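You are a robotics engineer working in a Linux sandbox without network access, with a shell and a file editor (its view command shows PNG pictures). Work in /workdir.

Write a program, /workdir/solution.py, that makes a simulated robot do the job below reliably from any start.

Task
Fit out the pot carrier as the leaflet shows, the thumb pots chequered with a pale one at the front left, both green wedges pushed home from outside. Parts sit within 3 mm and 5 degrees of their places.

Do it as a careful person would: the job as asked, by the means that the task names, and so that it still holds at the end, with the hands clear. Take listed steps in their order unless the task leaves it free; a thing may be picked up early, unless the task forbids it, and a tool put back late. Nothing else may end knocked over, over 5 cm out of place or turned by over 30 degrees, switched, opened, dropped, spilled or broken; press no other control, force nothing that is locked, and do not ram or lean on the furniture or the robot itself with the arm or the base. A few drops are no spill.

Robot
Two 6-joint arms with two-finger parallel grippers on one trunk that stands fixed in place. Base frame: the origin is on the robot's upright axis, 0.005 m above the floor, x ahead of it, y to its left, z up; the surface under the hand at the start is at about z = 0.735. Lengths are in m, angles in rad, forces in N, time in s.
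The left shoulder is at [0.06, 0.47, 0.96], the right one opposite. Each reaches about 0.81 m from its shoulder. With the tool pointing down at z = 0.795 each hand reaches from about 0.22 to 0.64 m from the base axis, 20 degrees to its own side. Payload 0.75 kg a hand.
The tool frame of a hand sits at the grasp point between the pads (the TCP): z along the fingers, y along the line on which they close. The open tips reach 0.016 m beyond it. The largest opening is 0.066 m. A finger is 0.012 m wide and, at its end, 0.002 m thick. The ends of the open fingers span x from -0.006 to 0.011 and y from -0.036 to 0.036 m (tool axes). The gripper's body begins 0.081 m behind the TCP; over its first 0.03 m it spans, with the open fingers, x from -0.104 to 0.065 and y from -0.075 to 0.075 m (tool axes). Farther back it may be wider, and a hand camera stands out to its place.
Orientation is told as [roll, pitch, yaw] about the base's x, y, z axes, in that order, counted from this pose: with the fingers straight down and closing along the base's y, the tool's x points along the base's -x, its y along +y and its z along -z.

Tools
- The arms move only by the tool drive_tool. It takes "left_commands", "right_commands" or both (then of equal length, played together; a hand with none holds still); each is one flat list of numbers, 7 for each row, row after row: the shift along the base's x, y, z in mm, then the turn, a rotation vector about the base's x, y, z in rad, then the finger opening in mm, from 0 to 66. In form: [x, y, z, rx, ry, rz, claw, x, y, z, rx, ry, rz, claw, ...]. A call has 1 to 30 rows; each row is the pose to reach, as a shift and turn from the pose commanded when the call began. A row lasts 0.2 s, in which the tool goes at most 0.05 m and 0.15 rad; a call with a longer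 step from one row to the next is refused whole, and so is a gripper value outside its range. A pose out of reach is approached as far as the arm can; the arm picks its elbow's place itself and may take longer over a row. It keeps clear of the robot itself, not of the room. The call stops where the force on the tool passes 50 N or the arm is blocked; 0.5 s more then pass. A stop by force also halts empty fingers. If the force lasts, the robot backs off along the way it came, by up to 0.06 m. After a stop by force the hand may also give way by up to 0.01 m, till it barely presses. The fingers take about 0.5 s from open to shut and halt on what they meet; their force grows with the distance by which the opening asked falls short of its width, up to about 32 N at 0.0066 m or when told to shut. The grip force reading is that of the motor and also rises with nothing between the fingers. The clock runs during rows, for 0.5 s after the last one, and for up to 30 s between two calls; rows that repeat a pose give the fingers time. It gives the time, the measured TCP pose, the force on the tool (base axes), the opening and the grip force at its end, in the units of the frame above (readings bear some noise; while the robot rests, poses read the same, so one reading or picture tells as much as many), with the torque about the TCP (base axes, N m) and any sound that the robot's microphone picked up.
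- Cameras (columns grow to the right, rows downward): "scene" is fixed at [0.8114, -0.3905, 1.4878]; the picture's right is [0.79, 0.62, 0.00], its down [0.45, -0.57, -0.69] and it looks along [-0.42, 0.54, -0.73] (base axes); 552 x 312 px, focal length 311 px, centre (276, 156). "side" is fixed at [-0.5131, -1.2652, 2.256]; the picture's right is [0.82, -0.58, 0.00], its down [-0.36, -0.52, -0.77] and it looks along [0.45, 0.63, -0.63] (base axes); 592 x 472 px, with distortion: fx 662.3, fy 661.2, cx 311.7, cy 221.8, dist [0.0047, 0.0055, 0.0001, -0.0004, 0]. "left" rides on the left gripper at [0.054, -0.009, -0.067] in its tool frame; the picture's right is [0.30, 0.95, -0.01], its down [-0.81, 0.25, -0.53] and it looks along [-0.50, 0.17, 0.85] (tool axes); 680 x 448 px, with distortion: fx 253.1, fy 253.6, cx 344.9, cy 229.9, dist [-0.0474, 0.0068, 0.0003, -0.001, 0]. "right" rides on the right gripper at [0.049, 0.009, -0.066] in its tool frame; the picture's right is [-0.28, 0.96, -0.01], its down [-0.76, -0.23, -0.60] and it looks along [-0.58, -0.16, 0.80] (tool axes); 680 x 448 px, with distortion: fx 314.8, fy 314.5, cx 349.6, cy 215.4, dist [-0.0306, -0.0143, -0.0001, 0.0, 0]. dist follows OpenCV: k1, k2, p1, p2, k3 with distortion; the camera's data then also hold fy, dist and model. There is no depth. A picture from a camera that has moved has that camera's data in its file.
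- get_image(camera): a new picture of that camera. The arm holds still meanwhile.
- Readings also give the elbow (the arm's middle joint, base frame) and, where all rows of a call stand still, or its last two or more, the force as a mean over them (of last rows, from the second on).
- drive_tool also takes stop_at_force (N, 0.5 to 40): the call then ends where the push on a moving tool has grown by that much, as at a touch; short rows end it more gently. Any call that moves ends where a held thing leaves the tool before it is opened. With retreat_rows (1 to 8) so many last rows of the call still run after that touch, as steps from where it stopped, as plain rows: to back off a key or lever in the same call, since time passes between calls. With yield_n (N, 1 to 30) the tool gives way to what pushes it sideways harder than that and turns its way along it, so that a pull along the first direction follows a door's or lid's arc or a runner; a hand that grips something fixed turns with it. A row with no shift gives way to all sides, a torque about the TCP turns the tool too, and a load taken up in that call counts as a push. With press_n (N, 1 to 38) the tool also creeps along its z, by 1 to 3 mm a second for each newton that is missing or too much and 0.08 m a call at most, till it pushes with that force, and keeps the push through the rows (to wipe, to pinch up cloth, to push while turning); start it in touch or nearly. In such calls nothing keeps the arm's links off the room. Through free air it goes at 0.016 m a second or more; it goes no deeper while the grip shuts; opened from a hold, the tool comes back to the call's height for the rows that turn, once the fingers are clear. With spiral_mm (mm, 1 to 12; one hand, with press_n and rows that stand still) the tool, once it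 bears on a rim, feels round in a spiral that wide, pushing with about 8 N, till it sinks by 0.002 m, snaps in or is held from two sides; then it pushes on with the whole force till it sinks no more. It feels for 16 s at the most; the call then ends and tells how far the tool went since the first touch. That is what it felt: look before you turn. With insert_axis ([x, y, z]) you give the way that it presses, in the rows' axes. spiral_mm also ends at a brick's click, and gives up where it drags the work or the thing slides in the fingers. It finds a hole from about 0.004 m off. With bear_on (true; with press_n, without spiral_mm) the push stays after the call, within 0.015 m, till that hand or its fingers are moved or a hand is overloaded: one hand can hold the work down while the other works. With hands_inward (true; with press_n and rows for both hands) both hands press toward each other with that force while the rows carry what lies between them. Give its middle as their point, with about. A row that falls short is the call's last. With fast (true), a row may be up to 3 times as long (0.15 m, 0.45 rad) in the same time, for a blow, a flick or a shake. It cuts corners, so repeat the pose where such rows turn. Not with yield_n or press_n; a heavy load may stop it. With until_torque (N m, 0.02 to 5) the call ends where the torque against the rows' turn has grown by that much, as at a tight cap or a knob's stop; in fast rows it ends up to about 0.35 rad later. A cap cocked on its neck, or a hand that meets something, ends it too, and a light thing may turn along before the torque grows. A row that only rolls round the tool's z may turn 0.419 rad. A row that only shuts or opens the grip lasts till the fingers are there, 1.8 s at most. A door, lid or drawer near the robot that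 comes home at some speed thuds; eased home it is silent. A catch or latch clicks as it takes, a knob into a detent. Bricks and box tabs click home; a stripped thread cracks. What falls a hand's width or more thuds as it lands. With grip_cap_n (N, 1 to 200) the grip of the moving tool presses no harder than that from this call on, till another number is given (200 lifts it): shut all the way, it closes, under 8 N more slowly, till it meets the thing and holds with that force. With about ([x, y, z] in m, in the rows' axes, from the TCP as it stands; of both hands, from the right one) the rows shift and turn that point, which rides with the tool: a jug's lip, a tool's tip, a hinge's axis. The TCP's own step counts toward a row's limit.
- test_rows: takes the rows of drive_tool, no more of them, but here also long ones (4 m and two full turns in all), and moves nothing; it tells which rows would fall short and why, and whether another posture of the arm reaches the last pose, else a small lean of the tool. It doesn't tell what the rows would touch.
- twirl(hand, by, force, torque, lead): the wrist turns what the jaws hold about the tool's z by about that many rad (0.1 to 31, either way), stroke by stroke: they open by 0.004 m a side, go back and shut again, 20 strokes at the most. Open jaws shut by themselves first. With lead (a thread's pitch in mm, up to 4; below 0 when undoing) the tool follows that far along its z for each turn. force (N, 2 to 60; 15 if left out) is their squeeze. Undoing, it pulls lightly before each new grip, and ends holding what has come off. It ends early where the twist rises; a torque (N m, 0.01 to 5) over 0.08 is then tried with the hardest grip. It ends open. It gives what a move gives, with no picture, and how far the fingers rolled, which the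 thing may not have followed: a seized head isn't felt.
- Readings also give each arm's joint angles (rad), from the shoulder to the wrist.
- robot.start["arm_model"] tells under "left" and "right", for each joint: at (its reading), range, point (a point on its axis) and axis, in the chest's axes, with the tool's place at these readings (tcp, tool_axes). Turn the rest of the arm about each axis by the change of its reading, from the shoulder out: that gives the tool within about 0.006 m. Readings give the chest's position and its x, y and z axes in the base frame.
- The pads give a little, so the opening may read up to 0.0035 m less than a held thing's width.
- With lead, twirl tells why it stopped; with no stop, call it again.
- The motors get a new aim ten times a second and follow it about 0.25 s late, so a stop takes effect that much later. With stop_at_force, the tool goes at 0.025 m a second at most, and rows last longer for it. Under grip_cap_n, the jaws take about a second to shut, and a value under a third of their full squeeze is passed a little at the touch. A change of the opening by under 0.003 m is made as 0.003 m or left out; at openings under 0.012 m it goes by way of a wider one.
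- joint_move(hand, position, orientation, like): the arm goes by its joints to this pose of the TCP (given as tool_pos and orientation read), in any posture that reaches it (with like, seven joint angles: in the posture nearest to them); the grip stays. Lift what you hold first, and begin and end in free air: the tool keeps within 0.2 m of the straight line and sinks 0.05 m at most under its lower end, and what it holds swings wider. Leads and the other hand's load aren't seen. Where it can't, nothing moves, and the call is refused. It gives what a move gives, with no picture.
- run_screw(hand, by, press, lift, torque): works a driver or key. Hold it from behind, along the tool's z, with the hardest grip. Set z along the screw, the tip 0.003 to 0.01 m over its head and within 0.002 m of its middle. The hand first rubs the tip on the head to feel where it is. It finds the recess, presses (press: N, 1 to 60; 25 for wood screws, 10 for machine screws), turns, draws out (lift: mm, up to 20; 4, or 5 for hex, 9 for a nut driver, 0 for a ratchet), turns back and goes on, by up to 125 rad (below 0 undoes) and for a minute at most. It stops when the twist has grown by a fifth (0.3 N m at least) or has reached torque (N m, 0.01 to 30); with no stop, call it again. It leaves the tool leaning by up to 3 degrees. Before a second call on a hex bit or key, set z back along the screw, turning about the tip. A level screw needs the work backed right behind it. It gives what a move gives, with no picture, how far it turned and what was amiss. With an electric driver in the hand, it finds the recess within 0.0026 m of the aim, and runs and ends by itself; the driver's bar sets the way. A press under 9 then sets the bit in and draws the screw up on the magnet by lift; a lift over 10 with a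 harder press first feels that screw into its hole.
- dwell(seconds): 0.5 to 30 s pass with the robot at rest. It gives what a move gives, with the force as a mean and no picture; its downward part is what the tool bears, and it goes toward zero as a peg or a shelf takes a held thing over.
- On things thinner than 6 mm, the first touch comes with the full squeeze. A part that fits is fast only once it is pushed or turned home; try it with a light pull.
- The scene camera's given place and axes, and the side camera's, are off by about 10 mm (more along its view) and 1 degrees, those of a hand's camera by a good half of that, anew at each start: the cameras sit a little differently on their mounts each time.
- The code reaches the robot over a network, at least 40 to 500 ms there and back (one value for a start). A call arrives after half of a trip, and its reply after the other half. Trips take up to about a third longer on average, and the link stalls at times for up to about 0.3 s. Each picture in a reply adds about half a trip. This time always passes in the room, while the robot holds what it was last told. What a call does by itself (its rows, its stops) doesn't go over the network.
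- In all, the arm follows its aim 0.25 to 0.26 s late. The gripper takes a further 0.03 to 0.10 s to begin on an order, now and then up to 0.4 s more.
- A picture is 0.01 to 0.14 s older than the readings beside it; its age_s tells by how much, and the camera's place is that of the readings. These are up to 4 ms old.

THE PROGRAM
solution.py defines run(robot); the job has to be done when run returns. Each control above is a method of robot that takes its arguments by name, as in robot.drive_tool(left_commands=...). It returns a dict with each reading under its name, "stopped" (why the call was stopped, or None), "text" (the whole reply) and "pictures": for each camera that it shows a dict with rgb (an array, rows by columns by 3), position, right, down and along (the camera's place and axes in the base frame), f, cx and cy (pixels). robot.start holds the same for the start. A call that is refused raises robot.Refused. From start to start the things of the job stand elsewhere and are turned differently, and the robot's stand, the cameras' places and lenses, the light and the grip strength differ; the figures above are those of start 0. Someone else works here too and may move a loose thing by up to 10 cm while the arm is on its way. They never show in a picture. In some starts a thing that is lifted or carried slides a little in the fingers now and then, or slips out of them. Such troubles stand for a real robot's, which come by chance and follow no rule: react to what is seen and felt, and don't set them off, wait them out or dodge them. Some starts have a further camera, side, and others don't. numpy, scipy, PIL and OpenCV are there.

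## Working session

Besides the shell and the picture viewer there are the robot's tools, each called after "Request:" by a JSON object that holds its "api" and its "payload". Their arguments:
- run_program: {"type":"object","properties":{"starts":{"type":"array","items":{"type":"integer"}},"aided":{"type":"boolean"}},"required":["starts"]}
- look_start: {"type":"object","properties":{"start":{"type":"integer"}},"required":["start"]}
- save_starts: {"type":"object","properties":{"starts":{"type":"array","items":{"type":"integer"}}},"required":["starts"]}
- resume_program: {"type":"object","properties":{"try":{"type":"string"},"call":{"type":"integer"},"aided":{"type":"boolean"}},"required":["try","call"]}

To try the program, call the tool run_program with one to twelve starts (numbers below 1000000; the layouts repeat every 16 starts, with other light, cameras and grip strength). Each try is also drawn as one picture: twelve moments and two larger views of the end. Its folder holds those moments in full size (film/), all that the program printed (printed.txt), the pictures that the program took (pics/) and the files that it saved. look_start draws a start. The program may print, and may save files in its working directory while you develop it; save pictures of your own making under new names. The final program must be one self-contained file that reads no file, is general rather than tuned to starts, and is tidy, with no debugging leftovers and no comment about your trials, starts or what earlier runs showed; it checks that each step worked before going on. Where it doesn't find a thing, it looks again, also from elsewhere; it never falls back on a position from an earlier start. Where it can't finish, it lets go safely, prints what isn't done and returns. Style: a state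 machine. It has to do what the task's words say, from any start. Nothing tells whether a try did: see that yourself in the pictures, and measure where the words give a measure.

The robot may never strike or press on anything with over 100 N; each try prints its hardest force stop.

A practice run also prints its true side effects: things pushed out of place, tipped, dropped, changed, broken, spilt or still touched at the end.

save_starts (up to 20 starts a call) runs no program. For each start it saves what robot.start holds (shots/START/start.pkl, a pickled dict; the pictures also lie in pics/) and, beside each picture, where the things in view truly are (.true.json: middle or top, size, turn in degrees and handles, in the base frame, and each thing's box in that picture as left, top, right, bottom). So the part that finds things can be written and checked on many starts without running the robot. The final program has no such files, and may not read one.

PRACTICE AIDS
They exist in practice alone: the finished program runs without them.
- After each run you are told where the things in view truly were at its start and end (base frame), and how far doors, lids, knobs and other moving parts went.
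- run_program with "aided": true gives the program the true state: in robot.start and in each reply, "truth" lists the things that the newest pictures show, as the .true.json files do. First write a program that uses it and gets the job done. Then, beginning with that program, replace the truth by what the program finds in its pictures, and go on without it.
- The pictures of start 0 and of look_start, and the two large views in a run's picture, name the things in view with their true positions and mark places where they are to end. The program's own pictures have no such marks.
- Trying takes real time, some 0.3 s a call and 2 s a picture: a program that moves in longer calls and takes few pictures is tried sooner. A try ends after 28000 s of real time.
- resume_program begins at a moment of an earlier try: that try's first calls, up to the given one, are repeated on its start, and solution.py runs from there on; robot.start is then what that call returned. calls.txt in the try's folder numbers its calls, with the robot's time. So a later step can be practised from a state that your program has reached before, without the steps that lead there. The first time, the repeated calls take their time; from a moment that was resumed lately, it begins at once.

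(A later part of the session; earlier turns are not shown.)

```bash
cd /workdir && cat src/g_plan.py
```

```text
# ---------------------------------------------------------------- seats, grips and plans

class Seat:
    """Where a part is to be set down: its pose on a parent, and the way in.

    The part comes from the direction `way`. Its gates are the distances from home, in mm of the
    drawings, at which it has to enter a narrow opening.
    """

    def __init__(self, name, kind, parent, home, gates=(), way=UP, pale=None):
        self.name, self.kind, self.parent, self.home = name, kind, parent, home
        self.gates, self.own_way, self.pale = np.array(gates) * MM, np.array(way, float), pale
        self.entry = max(self.gates, default=(RIM - FLOOR) * MM * (parent.kind == "carrier"))
        self.tight = len(gates) > 0
        self.part, self.tries = None, 0

    @property
    def way(self):
        return self.parent.place[:3, :3] @ self.own_way

    def places(self, scale):
        """All the poses in which the part looks as it should."""
        homes = [self.home @ twin for twin in twins(self.kind)]
        return [self.parent.place @ pose(home[:3, 3] * scale, home[:3, :3]) for home in homes]

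    def twin_of(self, place):
        return np.argmax([np.trace((inv(home) @ place)[:3, :3]) for home in self.places(1)])

    def nearest(self, place, scale):
        return self.places(scale)[self.twin_of(place)]


@functools.lru_cache(None)
def twins(kind):
    """The turns that leave a part as it looks."""
    rolled = pose(UP * SOLIDS[kind].high[2], rot_x(np.pi))
    others = {"wedge": [rolled], "handle": [HALF_TURN, rolled, HALF_TURN @ rolled]}
    return [np.eye(4)] + others.get(kind, [HALF_TURN])


def leaflet_steps(carrier):
    """The carrier's seats in the leaflet's order."""
    def seat(name, kind, x, y, z, yaw, *gates, **more):
        return Seat(name, kind, carrier, flat_pose(x * MM, y * MM, z * MM, yaw), gates, **more)

    seats = [seat("long divider", "long divider", 0, 0, FLOOR, 0, RIM - FLOOR)]
    for name, x in (("middle", 0), ("left", -PITCH), ("right", PITCH)):
        seats.append(seat(name + " short divider", "short divider", x, 0, FLOOR, np.pi / 2,
                          RIM - FLOOR, NOTCH))
    seats.append(seat("sign", "sign", 0, SIGN_SLOT, FLOOR, 0, RIM - FLOOR))
    for pale, column in itertools.product((True, False), range(4)):
        front = (column % 2 == 0) == pale
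        name = f"{'pale' if pale else 'dark'} pot {column + 1} at the {'front' if front else 'back'}"
        seats.append(seat(name, "pot", (column - 1.5) * PITCH, PITCH / (-2 if front else 2), FLOOR,
                          0, pale=pale))
    seats.append(seat("handle", "handle", 0, 0, SHOULDER_TOP, 0, TENON_TOP - 1 - SHOULDER_TOP))
    for name, side in (("left", -1), ("right", 1)):
        seats.append(seat(name + " wedge", "wedge", side * (POST_OUT + WEDGE_NECK), 0,
                          SHOULDER_TOP + HANDLE_THICK, np.pi * (side > 0), 27.1, way=(side, 0, 0)))
    return seats


PINCH = np.array([TIP_MIDDLE, 0, TIP - 4]) * MM
AT_PINCH = pose(PINCH)


class Purpose(enum.Enum):
    CARRY = enum.auto()
    TOW = enum.auto()
    SLIDE = enum.auto()
    HAND_OVER = enum.auto()


class Grip:
    """A way to hold a part. The finger ends reach down to `foot` and close along `across`."""

    def __init__(self, foot, across, up, tilt, width, cost):
        self.width, self.cost = width, cost + (tilt / (50 * DEG)) ** 2
        self.point = foot + up * (4 * np.cos(tilt) + 5.3 * abs(np.sin(tilt))) * MM
        along = rot_exp(across * tilt) @ -up
        rot = np.array([np.cross(across, along), across, along]).T
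        self.local = pose(self.point - rot @ PINCH, rot)

    def tool(self, place, slack):
        """The tool's pose where the closing fingers have yet to turn the part by the slack."""
        point, across = apply(place, self.point), place[:3, :3] @ self.local[:3, 1]
        axis = unit(np.cross(UP, across)) if self.width < 0.01 else UP
        return pose(point, rot_exp(axis * slack)) @ pose(-point) @ place @ self.local


def carrying_sites(kind):
    """Where a part can be held: foot, closing line, width and cost."""
    return {
        "long divider": [((x, 0, 15), Y_AXIS, 7.8, (x / 45) ** 2)
                         for x in (-80, -42, -20, 20, 42, 80)],
        "short divider": [((x, 0, z), Y_AXIS, 7.8, (x / 45) ** 2 + (z - 15) / 2)
                          for x in (-42, -26, 0, 26, 42) for z in (15, 21.5)],
        "sign": [((x, 0, SIGN_HIGH - 17.5), Y_AXIS, 3.9, (x / 20) ** 2) for x in (-14, 0, 14)],
        "pot": [((0, 0, POT_RIM - depth), across, width - depth / 6, (20 - depth) / 6)
                for across, width in ((X_AXIS, 43), (Y_AXIS, 44)) for depth in (12, 20)],
        "handle": [((x, 0, 2.5), Y_AXIS, 33.8, (x / 22) ** 2) for x in (-40, -18, 0, 18, 40)],
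        "wedge": [((-16, 0, 2.8), Y_AXIS, 19.6, 0)],
    }[kind]


def towing_sites(kind):
    if kind == "handle":
        return [((x, 0, 2.5), Y_AXIS, 33.8, 0) for x in (-157, -115, 115, 157)]
    return [((x, 0, TENON_TOP - 13), *how) for x in (-134.4, 134.4)
            for how in ((Y_AXIS, 20, 0), (X_AXIS, 10, 3))]


def fallen_sites(kind, up):
    if kind == "pot":
        return [(UP * 17 - up * 3, across, 35, 0) for across in (X_AXIS, Y_AXIS) if not across @ up]
    half_long, half_thick, high = SOLIDS[kind].high / MM
    spots = {"sign": (12, 22), "short divider": (22, 36, 50), "long divider": (20, 42, 84)}[kind]
    sites = [((x * side, 0, high / 2), UP, high, (x / 45) ** 2) for x in spots for side in (1, -1)]
    if kind == "sign":
        sites += [((0, 0, z), X_AXIS, 2 * half_long, 2) for z in (8, 20, 32, 46)]
    return [(foot - up * depth * half_thick, across, width, cost + 4 * (0.5 - depth))
            for foot, across, width, cost in sites for depth in (0.5, 0.1)]


def pressing_sites(kind, up):
    """Spots just over a fallen part, for fingers that are shut."""
    middle, half = SOLIDS[kind].middle / MM, (SOLIDS[kind].high - SOLIDS[kind].middle) / MM
    over, shares = (1.5, (0,)) if kind == "pot" and not up[2] else (4, (-0.6, -0.25, 0.25, 0.6))
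    return [(middle + up * (half + over) + X_AXIS * half * share, across, 0, (2 * share) ** 2)
            for share in shares for across in np.eye(3) if not across @ up]


def has_fallen(part):
    return part.kind in TOPPLED and part.place[2, 2] < np.cos(45 * DEG)


def grips_at(sites, up, scale):
    return [Grip(np.array(foot) * MM * scale, across * flip, up, tilt * DEG, width * MM * scale, cost)
            for foot, across, width, cost in sites
            for flip in (1, -1) for tilt in (-55, 55, *range(-60, 61, 10))]


def grips_for(part, scale, purpose):
    kind, up = part.kind, UP
    if purpose in (Purpose.HAND_OVER, Purpose.SLIDE):
        up = max((X_AXIS, -X_AXIS, Y_AXIS, -Y_AXIS, -UP) if kind == "pot" else (Y_AXIS, -Y_AXIS),
                 key=lambda side: side @ part.place[2, :3])
        sites = pressing_sites(kind, up) if purpose is Purpose.SLIDE else fallen_sites(kind, up)
    else:
        sites = towing_sites(kind) if purpose is Purpose.TOW else carrying_sites(kind)
    grips = grips_at(sites, up, scale)
    for grip in grips if kind == "wedge" else ():
        lean_over_tenon = max(0, 0.1 - grip.local[0, 2])
        grip.cost += (lean_over_tenon / 0.4) ** 2
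    underside = min(part.solid.corners @ up)
    return [grip for grip in grips if min(apply(grip.local, PALM.corners) @ up) > underside + 0.009]


class Move:
    """One hand takes a part with a grip and sets it into a seat, tows it there or hands it on."""

    def __init__(self, hand, part, grip, slack, opening, seat, twin, purpose):
        self.hand, self.part, self.grip, self.slack = hand, part, grip, slack
        self.opening, self.seat, self.twin, self.purpose = opening, seat, twin, purpose
        self.start, self.hold = part.place, grip.local @ AT_PINCH
        self.troubles, self.drifts = 0, []

    def shapes(self, scene):
        """The room that the move takes at both of its ends."""
        place, chain = self.seat.places(scene.scale)[self.twin], self.hand.chain
        return (chain.shapes(self.grip.tool(self.start, self.slack), self.opening)
                + chain.shapes(place @ self.grip.local, self.opening)
                + [scene.shape(self.part, place)])


def rise_of(tool):
    """The steepest way up that stays in the plane between the fingers."""
    return unit(UP - tool[:3, 1] * tool[2, 1])


def table_seat(scene, kind, place):
    local = inv(scene.table.place) @ place
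    return Seat("table", kind, scene.table, pose(local[:3, 3] / scene.scale, local[:3, :3]))


def strain_along(hand, tools, way, spare=0.0):
    moved = tools.copy()
    moved[..., :3, 3] += way
    return np.maximum(hand.chain.strain(tools, spare), hand.chain.strain(moved, spare))


LET_GO, RACK, WITHIN_HANDLE = 0.011, 0.018, 0.028
SELF_GUARD = 0.021  # about as near as the robot lets a hand come to its trunk
NO_PLAN = (np.inf, None)


class Planner:
    """Weighs the ways to move one part by the arm's posture and by the room that the hand has.

    A hold is a hand with a grip. Movable bodies may be in the way, at a price.
    """

    def __init__(self, scene, part, movable=(), purpose=Purpose.CARRY):
        self.scene, self.part, self.movable, self.purpose = scene, part, movable, purpose
        self.others = scene.shapes([part, *movable])
        self.holds = list(itertools.product(scene.hands.values(),
                                            grips_for(part, scene.scale, purpose)))
        loose = scene.shape(part).corners()[:, 2].min() < scene.table_z + 2.3 * MM
        self.slacks = (0, -10, 10, -20, 20, -28, 28, -36, 36) if loose else (0, -7, 7)
        if purpose is not Purpose.CARRY or part.kind == "handle":
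            self.slacks = (0,)
        self.spare = 0.003 * isinstance(part.parent, Hand)

    def in_the_way(self, shapes):
        return [body for body in self.movable
                if clearance(shapes, [self.scene.shape(body)], 0.008) < 0.008]

    def crowding(self, hand, tool, gap, place):
        scene, spare, own = self.scene, self.spare, [self.scene.shape(self.part, place)]
        shapes = hand.chain.shapes(tool, gap)
        body = room_for(scene, shapes[2:], self.others + own, 0.025)
        if body + spare < 0.005 or (not spare and clearance(shapes[:2], own, 0.003) < 0.003):
            return np.inf
        fingers = clearance(shapes[:2], self.others, 0.007)
        corners = np.concatenate([shape.corners() for shape in shapes[:2]]) - UP * scene.table_z
        if min(fingers - 0.0005, corners[:, 2].min()) + spare < 0:
            return np.inf
        on_rack = corners[:, 2] < np.minimum(RACK, scene.ground.height[scene.ground.cells(corners)])
        to_trunk = clearance(shapes[:3], [scene.trunk], SELF_GUARD)
        return (((0.025 - body) / 0.01) ** 2 + ((0.007 - fingers) / 0.004) ** 2
                + ((SELF_GUARD - to_trunk) / 0.003) ** 2
                + 30 * scene.ground.risk(shapes[2], scene.table_z) + 0.25 * on_rack.sum()
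                + 7 * len(self.in_the_way(shapes + own)))

    def can_shut(self, tool, opening, width):
        """Whether the fingers would meet nothing else on their way to the part."""
        return all(clearance(finger_shapes(tool, gap), self.others, 0.002) > 0
                   for gap in np.arange(width + 0.003, opening - 0.003, 0.01))

    def pick(self, hand, grip):
        """The cost of taking the part where it is, with the best slack and opening."""
        options, place = [], self.part.place
        on_handle = self.part.kind == "wedge" and self.part.parent.kind == "carrier"
        widest = 0 if self.purpose is Purpose.SLIDE else WITHIN_HANDLE if on_handle else OPEN
        for slack in np.array(self.slacks) * DEG:
            cost = strain_along(hand, grip.tool(place, slack), UP * 0.01) + abs(slack) / (6 * DEG)
            cost += (slack / (14 * DEG)) ** 2 * (self.part.kind == "pot")
            options += [(cost + extra, (slack, min(widest, grip.width + 2 * margin * MM)))
                        for margin, extra in ((13, 0), (9, 0.2), (5.5, 0.8), (3.8, 2.5))]

        def further_cost(option):
            tool, opening = grip.tool(place, option[0]), option[1]
            cost = self.crowding(hand, tool, opening, place)
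            return cost if cost < np.inf and self.can_shut(tool, opening, grip.width) else np.inf

        return cheapest(options, further_cost)

    def put(self, hand, grip, seat):
        """The cost of setting the part into a seat, and which way round that is best done."""
        places = seat.places(self.scene.scale)
        costs = strain_along(hand, places @ grip.local, seat.way * (seat.entry + 0.012), self.spare)
        return cheapest(zip(costs, itertools.count()), lambda k: self.crowding(
            hand, places[k] @ grip.local, grip.width + LET_GO, places[k]))

    def distrust(self, hand, grip):
        """A cost for holds like those with which this part has given trouble."""
        ways = [offset(failed.local, grip.local) / np.repeat((0.015, 0.3), 3)
                for its_hand, failed in self.part.failed_holds if its_hand is hand]
        return sum(3 * np.exp(-way @ way) for way in ways)

    def picks(self):
        """Cost, slack and opening for each hold that can take the part where it is."""
        found = {hold: self.pick(*hold) for hold in self.holds}
        return {hold: (cost + hold[1].cost + self.distrust(*hold), how)
                for hold, (cost, how) in found.items() if how}

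    def move(self, hold, seat, twin=0):
        return Move(hold[0], self.part, hold[1], *self.picks[hold][1], seat, twin, self.purpose)

    def direct(self, seat):
        """The cost of the best single move into the seat, and that move."""
        put = functools.lru_cache(None)(lambda hold: self.put(*hold, seat))
        options = [(cost, hold) for hold, (cost, _) in self.picks.items()]
        cost, hold = cheapest(options, lambda hold: 1.5 * put(hold)[0])
        return (cost, self.move(hold, seat, put(hold)[1])) if hold else NO_PLAN

    def free_places(self):
        """Poses at which the part may stand on bare table."""
        scene, ground = self.scene, self.scene.ground
        room = ground.room(self.others)
        places = np.array([flat_pose(x, y, scene.table_z, yaw)
                           for x, y in ground.spots[::2, ::2][room[::2, ::2] > 0.025]
                           for yaw in np.arange(0, 2 * np.pi, np.pi / 8)]).reshape(-1, 4, 4)
        outline = self.part.solid.outline[::3] * scene.scale
        spare = room[ground.cells(outline @ places[:, :2, :3].transpose(0, 2, 1)
                                  + places[:, None, :2, 3])].min(1)
        return places[spare > 0.012], (0.02 / spare[spare > 0.012]) ** 2

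    def best_stop(self, *stages, keep_off=()):
        """The best pose on the table for a hold of each stage: cost, pose and the first hold.

        A stage gives the cost so far for each of its holds.
        """
        places, bounds = self.free_places()
        apart = np.linalg.norm(places - self.part.place, axis=1)
        bounds += 2 * apart[:, 3]
        if not self.spare:
            bounds[(apart[:, 3] < 0.015) & (apart[:, 0] < 0.25)] = np.inf
        tables = []
        for costs in stages:
            holds = sorted(costs, key=costs.get)[:20]
            table = np.array([costs[hand, grip] + strain_along(hand, places @ grip.local, UP * 0.03)
                              for hand, grip in holds]).reshape(len(holds), len(places))
            bounds += table.min(0, initial=np.inf)
            tables.append((holds, table))

        def chosen(k):
            for holds, table in tables:
                options = [(table[h, k] - table[:, k].min(), holds[h])
                           for h in np.argsort(table[:, k])[:3]]
                yield cheapest(options, lambda hold: self.crowding(
                    hold[0], places[k] @ hold[1].local, min(OPEN, hold[1].width + 0.02), places[k]))

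        def further_cost(k):
            if clearance([self.scene.shape(self.part, places[k])], keep_off, 0.04) < 0.04:
                return np.inf
            return sum(cost for cost, _ in chosen(k))

        cost, k = cheapest([(bounds[k], k) for k in np.argsort(bounds)[:1500]], further_cost)
        if k is None:
            return np.inf, None, None
        return cost, table_seat(self.scene, self.part.kind, places[k]), next(chosen(k))[1]

    def onto_table(self, *later_stages, keep_off=()):
        firsts = {hold: cost for hold, (cost, _) in self.picks.items()}
        cost, stop, hold = self.best_stop(firsts, *later_stages, keep_off=keep_off)
        return (cost + 2.5, self.move(hold, stop)) if stop else NO_PLAN

    def puts(self, seat):
        return {hold: 1.5 * self.put(*hold, seat)[0] + hold[1].cost for hold in self.holds}

    def by_way_of_table(self, seat):
        """The cost of the best pair of moves with a stop on the table, and the first of them."""
        return self.onto_table(self.puts(seat)) if self.picks else NO_PLAN


def best_of(plans):
    return min(plans, key=lambda plan: plan[0], default=NO_PLAN)


class Meeting:
    """Weighs the poses in mid-air at which one hand can take a fallen part over from the other.

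    A taker that can't seat the part stands it on the table. The sign can't stand, so it is then
    taken by its side and handed back.
    """

    def __init__(self, scene, part, seat):
        self.scene, self.part, self.planner = scene, part, Planner(scene, part)
        self.takes = self.planner.puts(seat)
        if part.kind == "sign":
            sideways = grips_at([((13, 0, 14), Y_AXIS, 3.9, 0)], X_AXIS, scene.scale)
            stopgaps = list(itertools.product(scene.hands.values(), sideways))
            detour = 2 + min(self.takes.values())
        else:
            stopgaps, detour = self.planner.holds, 8
        for hold in stopgaps:
            self.takes[hold] = min(self.takes.get(hold, np.inf), detour + hold[1].cost)
        random = np.random.default_rng(len(part.failed_holds))
        turns = Rotation.from_quat(random.normal(size=(40000, 4))).as_matrix()
        middle = np.array([seat.parent.place[0, 3], 0, scene.table_z])
        low, high = middle + (-0.13, -0.2, 0.17), middle + (0.06, 0.2, 0.35)
        self.places = np.array([pose(random.uniform(low, high), turn)
                                for turn in turns[turns[:, 2, 2] > 0.5]])

    @staticmethod
    def opening(grip):
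        return min(OPEN, grip.width + 0.02)

    def best(self, giver, grip):
        """For the giver's grip: the cost, and the part's pose with the taker's grip."""
        scene, taker = self.scene, self.scene.other_hand(giver)
        strains = giver.chain.strain(self.places @ grip.local)
        places, strains, options = self.places[strains < 6], strains[strains < 6], []
        for (hand, taking), cost in self.takes.items():
            if hand is taker:
                costs = cost + strains + strain_along(taker, places @ taking.local, UP * 0.03)
                options += [(costs[k], (places[k], taking)) for k in np.argsort(costs)[:3]]

        def crowding(option):
            place, taking = option
            tool, load = place @ taking.local, [scene.shape(self.part, place)]
            gives = giver.chain.shapes(place @ grip.local, grip.width + LET_GO)
            takes = [shape for height in (0, 0.03) for shape in taker.chain.shapes(
                shifted(tool, rise_of(tool) * height), self.opening(taking))]
            apart = min(clearance(gives, takes, 0.015), clearance(load, takes[2:4], 0.015),
                        room_for(scene, gives + takes + load, self.planner.others, 0.045) / 3)
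            return ((0.015 - apart) / 0.005) ** 2 if apart > 0.004 else np.inf

        return cheapest(options, crowding)


def plan_handover(scene, part, seat, movable):
    """The cost of picking a fallen part up and handing it over, and the move that picks it up."""
    planner, meeting = Planner(scene, part, movable, Purpose.HAND_OVER), Meeting(scene, part, seat)
    options = sorted(planner.picks, key=lambda hold: planner.picks[hold][0])[:16]
    cost, hold = cheapest([(planner.picks[hold][0], hold) for hold in options],
                          lambda hold: meeting.best(*hold)[0] / 2)
    return (cost, planner.move(hold, seat)) if hold else NO_PLAN


def plan_transfer(scene, parts, seat, movable=()):
    if has_fallen(parts[0]):
        return plan_handover(scene, parts[0], seat, movable)
    planners = [Planner(scene, part, movable) for part in parts]
    best = best_of(planner.direct(seat) for planner in planners)
    if best[0] > 7:
        easiest = min(planners, key=lambda planner: best_of(planner.picks.values())[0])
        best = best_of([best, easiest.by_way_of_table(seat)])
    return best


def plan_clearing(scene, parts, seat):
    """A move that takes a pot out of the way of one of these parts."""
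    movable = [pot for pot in scene.of_kind("pot") if pot.parent is scene.table and pot not in parts]
    cost, wanted = plan_transfer(scene, parts, seat, movable) if movable else NO_PLAN
    if wanted is None:
        return NO_PLAN
    room = wanted.shapes(scene)
    more, move = best_of(Planner(scene, pot).onto_table(keep_off=room)
                         for pot in Planner(scene, wanted.part, movable).in_the_way(room))
    return cost + max(0, more - 7), move


def plan_tows(scene, part, places):
    """For each pose, the cost and the move of a tow as far toward it as the way is free."""
    planner, here = Planner(scene, part, purpose=Purpose.TOW), scene.shape(part)
    others = [scene.shape(body) for body in scene.bodies if part not in (body, body.parent)]
    bare = (scene.ground.room([]) > 0.012) | scene.ground.under(here)
    least = [clearance([here], [other], 0.008) - 0.001 for other in others]

    def is_free(place):
        shape = scene.shape(part, place)
        return bare[scene.ground.under(shape)].all() and all(
            clearance([shape], [other], room) >= room for other, room in zip(others, least))

    for goal in places:
        free = list(itertools.takewhile(is_free, (between(part.place, goal, k / 8)
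                                                  for k in range(1, 9))))
        cost, hold = best_of((cost + hand.chain.strain(free[-1] @ grip.local), (hand, grip))
                             for (hand, grip), (cost, _) in planner.picks.items() if free)
        if cost < np.inf:
            place, way, (hand, grip) = free[-1], offset(part.place, free[-1]), hold
            cost += planner.crowding(hand, place @ grip.local, grip.width + LET_GO, place)
            far = (np.hypot(*way[:2]) / 0.04) ** 2 + (way[5] / (15 * DEG)) ** 2
            yield (cost + (4 + far if part.kind == "carrier" else 2 + far / 5),
                   planner.move(hold, table_seat(scene, part.kind, place)))


def plan_towing(scene, parts, seat):
    """A tow of the carrier or the handle that brings the seat within reach or frees the part."""
    here, part = seat.parent.place, parts[0]
    options = list(plan_tows(scene, seat.parent, [
        shifted(here, (x, y, 0)) @ flat_pose(0, 0, 0, turn * DEG)
        for x in (0.03, 0, -0.03, -0.06, -0.1) for y in (-0.06, -0.03, 0, 0.03, 0.06, 0.1)
        for turn in range(-20, 21, 10) if x or y or turn]))
    for handle in scene.of_kind("handle"):
        apart = clearance([scene.shape(handle)], [scene.shape(part)], 0.05)
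        if handle.parent is scene.table and apart < 0.05:
            options += plan_tows(scene, handle, [
                handle.place @ flat_pose(along, aside, 0, turn * DEG) for turn in (-7, 0, 7)
                for along in (-0.08, 0, 0.08) for aside in (-0.04, -0.02, 0, 0.02, 0.04)])

    def after(option, rest_of_cost):
        cost, move = option
        with scene.supposing(move.part, move.seat.places(scene.scale)[0]):
            return cost + rest_of_cost(), move

    def roughly():
        picker = Planner(scene, part, (), Purpose.HAND_OVER if has_fallen(part) else Purpose.CARRY)
        putter = Planner(scene, part)
        for planner in (picker, putter):
            planner.holds, planner.slacks = planner.holds[::2], (0,)
        return min(best_of(picker.picks.values())[0], 20) + min(putter.puts(seat).values())

    likeliest = sorted(options, key=lambda option: after(option, roughly)[0])[:4]
    return best_of(after(option, lambda: plan_transfer(scene, parts, seat)[0]) for option in likeliest)


def plan_slide(scene, part, tries):
    """A way of one or two legs over bare table to where a fallen part can be gripped.

    Gives its cost, and the move that slides the part along the first leg. The more tries there
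    have been, the more is left to chance.
    """
    planner, ground, solid = Planner(scene, part, purpose=Purpose.SLIDE), scene.ground, part.solid
    room, random, options = ground.room(planner.others), np.random.default_rng(tries), []
    core = apply(part.place, solid.middle + random.uniform(-1, 1, (200, 3))
                 * np.maximum(0, solid.high - solid.middle - 0.005))
    legs = [rot_z(turn * DEG)[:, 0] * far for far in (0.015, 0.03, 0.06, 0.1, 0.15)
            for turn in range(0, 360, 10)]
    for first, second in [(leg, np.zeros(3)) for leg in legs] + list(random.choice(legs, (3000, 2))):
        cost = random.uniform(0, 1 + tries ** 2 / 3) + 3 * second.any()
        for start, leg in ((0, first), (first, second)):
            rooms = room[ground.cells(core + start + np.linspace(0, leg, 12)[:, None])]
            cost += np.linalg.norm(leg) * (15 + 2000 * np.mean(rooms == 0))
        options.append((cost + np.mean((0.08 / (rooms[-1] + 0.01)) ** 2),
                        (shifted(part.place, first), shifted(part.place, first + second))))

    def best_hold(place):
        costs = [(cost + hand.chain.strain(place @ grip.local), (hand, grip))
                 for (hand, grip), (cost, _) in planner.picks.items()]
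        return cheapest(costs, lambda hold: planner.crowding(hold[0], place @ hold[1].local, 0, place))

    def further_cost(stops):
        with scene.supposing(part, stops[1]):
            picker = Planner(scene, part, purpose=Purpose.HAND_OVER)
            picker.holds = picker.holds[::4]
            picking = min(best_of(picker.picks.values())[0], 60)
        return picking / 2 + best_hold(stops[0])[0] / 4

    cost, stops = cheapest(options, further_cost) if planner.picks else NO_PLAN
    if stops is None:
        return NO_PLAN
    return cost, planner.move(best_hold(stops[0])[1], table_seat(scene, part.kind, stops[0]))


def plan_move(scene, parts, seat):
    """The cost of bringing one of these parts to the seat, and the next move toward that."""
    best = NO_PLAN
    for fallen, plan in itertools.product((False, True), (plan_transfer, plan_clearing, plan_towing)):
        alike = [part for part in parts if has_fallen(part) == fallen]
        if alike and best[0] > 12:
            best = best_of([best, plan(scene, alike, seat)])
    cost, move = best
    hemmed_in = [part for part in parts
                 if has_fallen(part) and (cost > 30 or (part is move.part and part.failed_holds))]
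    slide = best_of(plan_slide(scene, part, seat.tries) for part in hemmed_in)
    return slide if slide[1] else best
```

```bash
cd /workdir && cat src/d_world.py && cat dev/track.py && sed -n 336,362p src/i_job.py
```

```text
# ---------------------------------------------------------------- what is known of the scene

def doubt(shift, turn):
    """Covariance of a pose from standard deviations in mm and degrees."""
    return np.diag(np.r_[np.ones(3) * shift * MM, np.ones(3) * turn * DEG] ** 2)


def in_own_axes(spread, place):
    """A covariance that is given along the outer axes, told in a pose's own."""
    turn = adjoint(pose(rot=place[:3, :3].T))
    return turn @ spread @ turn.T


class Body:
    """A thing whose pose is kept relative to what it rests on or is held by."""

    def __init__(self, kind, parent, local, slots):
        self.kind, self.parent, self.local, self.slots = kind, parent, local, slots
        self.sightings = self.misses = 0
        self.seen, self.fits, self.askew = None, [], False
        self.shades, self.keyhole_vote, self.failed_holds = [], 0.0, []

    @property
    def solid(self):
        return SOLIDS[self.kind]

    @property
    def place(self):
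        return self.local if self.parent is None else self.parent.place @ self.local

    def motion(self, size):
        """How the body moves in the base frame with each number of the filter's state."""
        out = np.zeros((6, size)) if self.parent is None else self.parent.motion(size)
        out[:, self.slots] += adjoint(self.place)
        return out

    def correct(self, change):
        self.local = nudged(self.local, change[self.slots])


def told_camera(data):
    u, _, vt = np.linalg.svd(np.array([data["right"], data["down"], data["along"]]).T)
    return pose(data["position"], u @ vt)


class Hand:
    """Where a hand truly is: its readings, put right by the errors found so far."""

    ERRORS = np.r_[0.015, 0.015, 0.015, 0.04, 0.04, 0.04, np.full(7, 0.008),
                   np.full(3, 0.001), 0.003, 0.003]
    DRIFT = doubt(0.7, 0.12)
    NOISE = doubt(0.2, 0.06)

    def __init__(self, start, name, scene):
        self.name, self.chain = name, Chain(start, name)
        self.gap = start[name + "_finger_gap"]
        self.read = read_pose(start, name)
        self.q = self.chain.joints(self.read)
        self.told_mount = inv(self.read) @ told_camera(start["pictures"][name])
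        self.lens = Lens(start["pictures"][name])
        self.errors, self.drift, self.noise = np.zeros(len(self.ERRORS)), np.zeros(6), np.zeros(6)
        self.error_slots = scene.grow(np.diag(self.ERRORS ** 2))
        self.drift_slots, self.noise_slots = scene.grow(self.DRIFT), scene.grow(self.NOISE)
        self.camera = Body("camera", self, self.told_mount, scene.grow(doubt((3.5, 3.5, 6), 0.45)))
        self.table_hue, self.calibrations = None, 0
        self.place = self.true_pose(self.read)

    def _joint_errors(self, q):
        """What each error adds to each joint: an offset, and sag under the links' weight."""
        axes, _, tool = self.chain.links(q)
        upper, fore = np.sin(q[1] + UPPER_BEND), np.sin(q[1] + q[2])
        hand = axes @ np.array([-tool[1, 2], tool[0, 2], 0])
        sag = np.zeros((6, 7))
        sag[1, :3], sag[2, 3:5] = (upper, fore, hand[1]), (fore, hand[2])
        sag[3, 5], sag[4, 6] = hand[3], hand[4]
        return np.c_[np.eye(6), sag]

    def true_pose(self, read):
        q, foot = self.chain.joints(read), pose(self.chain.shoulder)
        bent = self.chain.tool(q + self._joint_errors(q) @ self.errors[:13])
        tool = bent @ inv(self.chain.tool(q)) @ read
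        return nudged(nudged(foot, np.r_[self.errors[13:], 0]) @ inv(foot) @ tool,
                      self.drift + self.noise)

    def reading_for(self, place):
        """What the arm reads when the tool truly is at this pose."""
        read = place
        for _ in range(4):
            read = read @ inv(self.true_pose(read)) @ place
        return read

    def motion(self, size):
        axes, points, _ = self.chain.links(self.q)
        screws = np.c_[np.cross(points, axes), axes].T
        out = np.zeros((6, size))
        out[:, self.error_slots] = np.c_[screws @ self._joint_errors(self.q),
                                         adjoint(pose(self.chain.shoulder))[:, :5]]
        out[:, self.drift_slots] = out[:, self.noise_slots] = adjoint(self.place)
        return out

    def correct(self, change):
        self.errors = self.errors + change[self.error_slots]
        self.drift = self.drift + change[self.drift_slots]
        self.noise = self.noise + change[self.noise_slots]
        self.camera.correct(change)
        self.place = self.true_pose(self.read)

    def shapes(self):
        return self.chain.shapes(self.place, self.gap)


def with_scale(spread, scale_doubt):
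    out = np.pad(spread, (0, 1))
    out[6, 6] = scale_doubt ** 2
    return out


MODEL_DOUBT = with_scale(doubt(0.1, 0.04), 0.001)
SETTLING = with_scale(doubt(0.4, 0.3), 0.005)
EDGE_ON = 0.22


def mean_of(fits, value, spare):
    """The mean over the points of several fits, with some spare points that count nought."""
    return sum(value(fit) * fit.count for fit in fits) / (sum(fit.count for fit in fits) + spare)


def worth(fits):
    return mean_of(fits, lambda fit: fit.share + fit.snug, 10)


class Scene:
    """A Kalman filter over the parts' poses, their common scale and the arms' errors."""

    def __init__(self, start):
        self.spread = np.zeros((0, 0))
        self.scale, self.scale_slot = 0.965, self.grow(np.eye(1) * 0.03 ** 2)
        self.hands = {name: Hand(start, name, self) for name in HANDS}
        self.table = Body("table", None, pose((0, 0, 0.74)), self.grow(doubt((0, 0, 8), 0)))
        self.own_width = self.hands["left"].chain.shoulder[1] + 0.1
        self.ground = Ground(self.own_width)
        self.trunk = Shape(TRUNK, pose(start["chest position"]))
        self.bodies = []
        self.spare_slots = []

    @property
    def table_z(self):
        return self.table.local[2, 3]

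    def grow(self, spread):
        old, more = len(self.spread), len(spread)
        self.spread = np.pad(self.spread, (0, more))
        self.spread[old:, old:] = spread
        return slice(old, old + more)

    def _fade(self, slots, keep, fresh):
        self.spread[slots] *= keep
        self.spread[:, slots] *= keep
        self.spread[slots, slots] += (1 - keep ** 2) * fresh

    def of_kind(self, kind):
        return [b for b in self.bodies if b.kind == kind]

    def missing(self, kind):
        return COUNTS[kind] - len(self.of_kind(kind))

    def held_by(self, hand):
        return next((b for b in self.bodies if b.parent is hand), None)

    def other_hand(self, hand):
        return next(h for h in self.hands.values() if h is not hand)

    def shape(self, body, place=None):
        return Shape(body.solid, body.place if place is None else place, self.scale)

    def shapes(self, but=()):
        return [self.shape(b) for b in self.bodies if b not in but]

    def add(self, kind, place, spread, parent=None):
        slots = self.spare_slots.pop() if self.spare_slots else self.grow(spread)
        self.bodies.append(Body(kind, None, place, slots))
        self.put(self.bodies[-1], parent or self.table, place, spread)
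        return self.bodies[-1]

    def remove(self, body):
        if body in self.bodies:
            self.bodies.remove(body)
            self.spare_slots.append(body.slots)

    def put(self, body, parent, place, spread):
        """The body now goes with this parent, at about this pose."""
        body.parent, body.local, body.misses = parent, inv(parent.place) @ place, 0
        self._fade(body.slots, 0, spread)

    def loosen(self, body, spread):
        self.spread[body.slots, body.slots] += spread

    def turn(self, body, by):
        """Gives a body other axes, where its shape lets it be taken either way."""
        carry = adjoint(inv(by))
        body.local = body.local @ by
        self.spread[body.slots] = carry @ self.spread[body.slots]
        self.spread[:, body.slots] = self.spread[:, body.slots] @ carry.T

    def set_reading(self, hand, read):
        way = offset(hand.read, read)
        gone = np.linalg.norm(way[:3]) / 0.4 + np.linalg.norm(way[3:]) / 1.5
        slow, quick = np.exp(-gone), np.exp(-20 * gone)
        self._fade(hand.drift_slots, slow, hand.DRIFT)
        self._fade(hand.noise_slots, quick, hand.NOISE)
        hand.drift, hand.noise = hand.drift * slow, hand.noise * quick
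        hand.read, hand.q = read, hand.chain.joints(read)
        hand.place = hand.true_pose(read)

    def _rows(self, body, other):
        """How the state moves the body, in its own axes, against the other."""
        size = len(self.spread)
        rows = np.zeros((7, size))
        rows[:6] = adjoint(inv(body.place)) @ (body.motion(size) - other.motion(size))
        rows[6, self.scale_slot] = body.kind in SOLIDS
        return rows

    def doubt_between(self, body, other):
        rows = self._rows(body, other)
        return rows @ self.spread @ rows.T

    def absorb(self, body, camera, fit):
        rows = self._rows(body, camera)
        shared = self.spread @ rows.T
        gain = shared @ np.linalg.inv(np.eye(7) + fit.information @ (rows @ shared + MODEL_DOUBT))
        change = gain @ fit.pull
        self.spread -= gain @ fit.information @ shared.T
        self.spread = (self.spread + self.spread.T) / 2
        self.scale += change[self.scale_slot][0]
        for thing in [self.table, *self.hands.values(), *self.bodies]:
            thing.correct(change)

    def take_in(self, hand, data):
        """Makes a Picture of a camera's data; these also tell where the arm reads itself."""
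        self.set_reading(hand, told_camera(data) @ inv(hand.told_mount))
        picture = Picture(data, hand.table_hue)
        picture.hand, picture.read, picture.gap = hand, hand.read, hand.gap
        picture.camera, picture.other_arm = hand.camera.place, self.other_hand(hand).shapes()
        return picture

    def screens(self, picture, but=()):
        """What may hide things in a picture, in the camera's axes, each with a margin."""
        back = inv(picture.camera)
        fingers = finger_shapes(inv(picture.hand.camera.local), picture.gap)
        arm = zip(picture.other_arm, (1.5 * MM, 1.5 * MM, 4 * MM, 10 * MM))
        return ([(finger, 0.6 * MM) for finger in fingers]
                + [(Shape(s.solid, back @ s.place), margin) for s, margin in arm]
                + [(self.shape(b, back @ b.place), 0.0) for b in self.bodies if b not in but])

    @contextlib.contextmanager
    def looking_back(self):
        """For work on earlier pictures; the hands' readings are put back afterwards."""
        readings = {hand: hand.read for hand in self.hands.values()}
        yield
        for hand, read in readings.items():
            self.set_reading(hand, read)

    @contextlib.contextmanager
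    def supposing(self, body, place):
        local, body.local = body.local, inv(body.parent.place) @ place
        yield
        body.local = local

    def recall(self, picture):
        """Goes back to the posture in which a picture was taken."""
        self.set_reading(picture.hand, picture.read)
        picture.camera = picture.hand.camera.place

    def edge_fit(self, picture, kind, place, but=(), usable=None):
        """Seen edge on, the sign's faces act as mirrors, and only its near edge can be told."""
        eye = apply(inv(place), picture.camera[:3, 3])
        if kind == "sign" and abs(unit(eye)[1]) < EDGE_ON:
            kind = "sign's top" if eye[2] - SIGN_HIGH * MM > eye[0] / 3 else "sign's side"
        return EdgeFit(picture, SOLIDS[kind], inv(picture.camera) @ place, self.scale,
                       self.screens(picture, but), usable)

    def see_fingers(self, picture):
        """Finds how the camera sits on its hand from the fingers in its picture."""
        hand = picture.hand
        solid = finger_ends(hand.gap)
        fingers = self.add("fingers", hand.place, doubt(0.15, 0.15), hand)
        fit = EdgeFit(picture, solid, inv(hand.camera.local), 1.0,
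                      usable=solid.points[:, 2] > solid.low[2] + 0.5 * MM)
        fit.solve(self.doubt_between(fingers, hand.camera))
        if fit.share > 0.45:
            self.absorb(fingers, hand.camera, fit)
        self.remove(fingers)
        picture.camera = hand.camera.place
        return fit

    def _fit(self, picture, body, step=np.zeros(7), more=0.0):
        fit = self.edge_fit(picture, body.kind, nudged(body.place, step[:6]), [body])
        return fit.solve(self.doubt_between(body, picture.hand.camera) + more)

    def would_sink(self, body, step):
        """Whether that step would take a part through the carrier's floor."""
        return (body.parent in self.of_kind("carrier") and step[2] < 0
                and body.local[2, 3] + step[2] < (FLOOR * self.scale - 1.2) * MM)

    def _fit_as_moved(self, body, more, least):
        """A fit at another pose that all the pictures bear out clearly better, or None.

        A single edge of the body is too little to believe in a long way.
        """
        best, most = None, worth(body.fits) + 0.04
        for picture in (fit.picture for fit in body.fits):
            moved = self._fit(picture, body, more=more)
            is_likely = moved.solid is body.solid or np.linalg.norm(moved.step[:3]) < 9 * MM
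            if (is_likely and moved.share > least + 0.08 + 10 / moved.count
                    and not self.would_sink(body, moved.step)):
                left = 4 * np.linalg.inv(moved.information + moved.stiffness)
                fits = [moved] + [self._fit(fit.picture, body, moved.step, left)
                                  for fit in body.fits if fit.picture is not picture]
                value = (worth(fits) - 10 / sum(fit.count for fit in fits)
                         - 0.006 * moved.step @ moved.stiffness @ moved.step)
                if value > most:
                    best, most = moved, value
        return best

    def see(self, pictures, body, more=None, least=0.55):
        """Fits a known body: True if it is there, False if not, None if it can't be told.

        With more, a covariance, it is also sought as if it had been moved by about that much.
        """
        body.fits = [fit for fit in (self._fit(p, body) for p in pictures) if fit.count >= 25]
        if not body.fits:
            return None
        fits = body.fits
        if more is not None and min(fit.share for fit in fits) < 0.96:
            moved = self._fit_as_moved(body, np.pad(more, (0, 1)), least)
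            if moved:
                self.loosen(body, more)
                fits[:] = [moved] + [fit for fit in fits if fit.picture is not moved.picture]
        fresh = True
        for k, picture in enumerate([fit.picture for fit in fits]):
            fits[k] = fits[k] if fresh else self._fit(picture, body)
            if fits[k].share > least + 5 / (fits[k].count + 1):
                self.absorb(body, picture.hand.camera, fits[k])
                body.sightings, fresh = body.sightings + 1, False
                for each in pictures:
                    each.camera = each.hand.camera.place
        return bool(not fresh and mean_of(fits, lambda fit: fit.share, 0) > least)

    def study_pot(self, picture, pot):
        """Notes how pale a pot is, and whether it fits better a quarter turn round."""
        as_is, turned = (self.edge_fit(picture, "pot", pot.place @ by, [pot]).solve(SETTLING)
                         for by in (np.eye(4), QUARTER_TURN))
        if as_is.share > 0.6 and as_is.count > 60:
            within = (pot.solid.points - pot.solid.outward * 2 * MM)[as_is.chosen]
            pot.shades.append(picture.paleness(apply(pot.place, within * self.scale)))
            pot.keyhole_vote += as_is.count * (as_is.snug - turned.snug)
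            if pot.keyhole_vote < 0:
                self.turn(pot, QUARTER_TURN)
                pot.keyhole_vote *= -1
# track.py run start first last : tracks the carrier (and pots from 'first' on) through a final run's pictures
import sys,glob,json,pickle,cv2,numpy as np
sys.path.insert(0,'/workdir/dev')
from lib import *
run,st,first,last=int(sys.argv[1]),sys.argv[2],int(sys.argv[3]),int(sys.argv[4])
num=lambda f:int(f.split('/')[-1].split('_')[0])
fs=[f for f in sorted(glob.glob('/workdir/runs/%03d_start%s/pics/*.png'%(run,st)),key=num) if 'left' in f or 'right' in f]
scene=Scene(pickle.load(open('/workdir/shots/%s/start.pkl'%st,'rb')))
def pic(f):
    d=json.load(open(f[:-3]+'json'));d['rgb']=cv2.imread(f)[...,::-1].copy()
    return scene.take_in(scene.hands['left' if 'left' in f.split('/')[-1] else 'right'],d)
ps=[]
for f in fs[:12]:
    p=pic(f)
    if num(f)==0: scene.see_fingers(p);p.hand.table_hue=p.table_hue
    ps.append(p);scene.ground.take_in(p,scene.table_z)
car=find_carrier(scene,ps);del ps
pots=[];old=None
for f in fs[12:]:
    if num(f)>last: break
    if num(f)>=first and not pots:
        for s in leaflet_steps(car):
            if s.kind!='wedge':
                b=scene.add(s.kind,s.places(scene.scale)[0],SEATED_PLAY[s.kind]/4,car)
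                if s.kind=='pot': pots.append((b,b.local.copy()))
    p=pic(f);p.other_arm=[]
    scene.loosen(car,jolt(car)/100)
    r=scene.see([p],car,jolt(car),0.45)
    if r is False: r=scene.see([p],car,jolt(car)*8,0.45)
    if r is False and num(f)>=first: r=scene.see([p],car,jolt(car)*40,0.5)
    now=np.r_[car.place[:2,3]*1000,yaw_of(car.place)/DEG]
    txt=''
    for b,l in pots:
        rr=scene.see([p],b,jolt(b)) if r else None
        o=(b.local-l)[:2,3]*1000;txt+=' %3.0f,%2.0f'%tuple(o) if rr else '    .  '
    if old is None or np.abs(now-old).max()>2.5 or pots:
        print(f.split('/')[-1][:-4],r,np.round(now,1),'%.2f'%car.fits[0].share if car.fits else '',txt,flush=True);old=now
        """Looks for what is missing, first round where it was last seen, then everywhere."""
        self.searches += 1
        if self.searches > 6:
            print("A part is nowhere to be seen.")
            return State.FINISH
        near, self.last_seen, before = self.last_seen, None, self.carrier.place
        if self.carrier.misses > 1:
            pictures = self.eyes.scan_round(before[:3, 3])
            with self.scene.looking_back():
                if not refind_carrier(self.scene, pictures, self.carrier):
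                    return State.SEARCH
            self.carrier_place = self.carrier.place @ inv(before) @ self.carrier_place
            self.eyes.map_ground(pictures)
        else:
            pictures = self.eyes.scan_table(0.04) if near is None else self.eyes.scan_round(near)
            for body in list(self.scene.bodies):
                if body.kind in COUNTS and body.parent is self.scene.table and body.misses > 2:
                    self.lose(body)
            self.seek_in_seat(pictures)
            self.eyes.find_missing(pictures, self.searches - 1, self.lost_kinds)
        return State.CARRY if self.holding else State.CHOOSE

    def seek_in_seat(self, pictures):
        """Takes the missing part to be in its seat if the pictures show it there."""
        seat, scene = self.seat, self.scene
        if seat and not seat.part and not self.holding and scene.missing(seat.kind):
            home = seat.places(scene.scale)[0]
```

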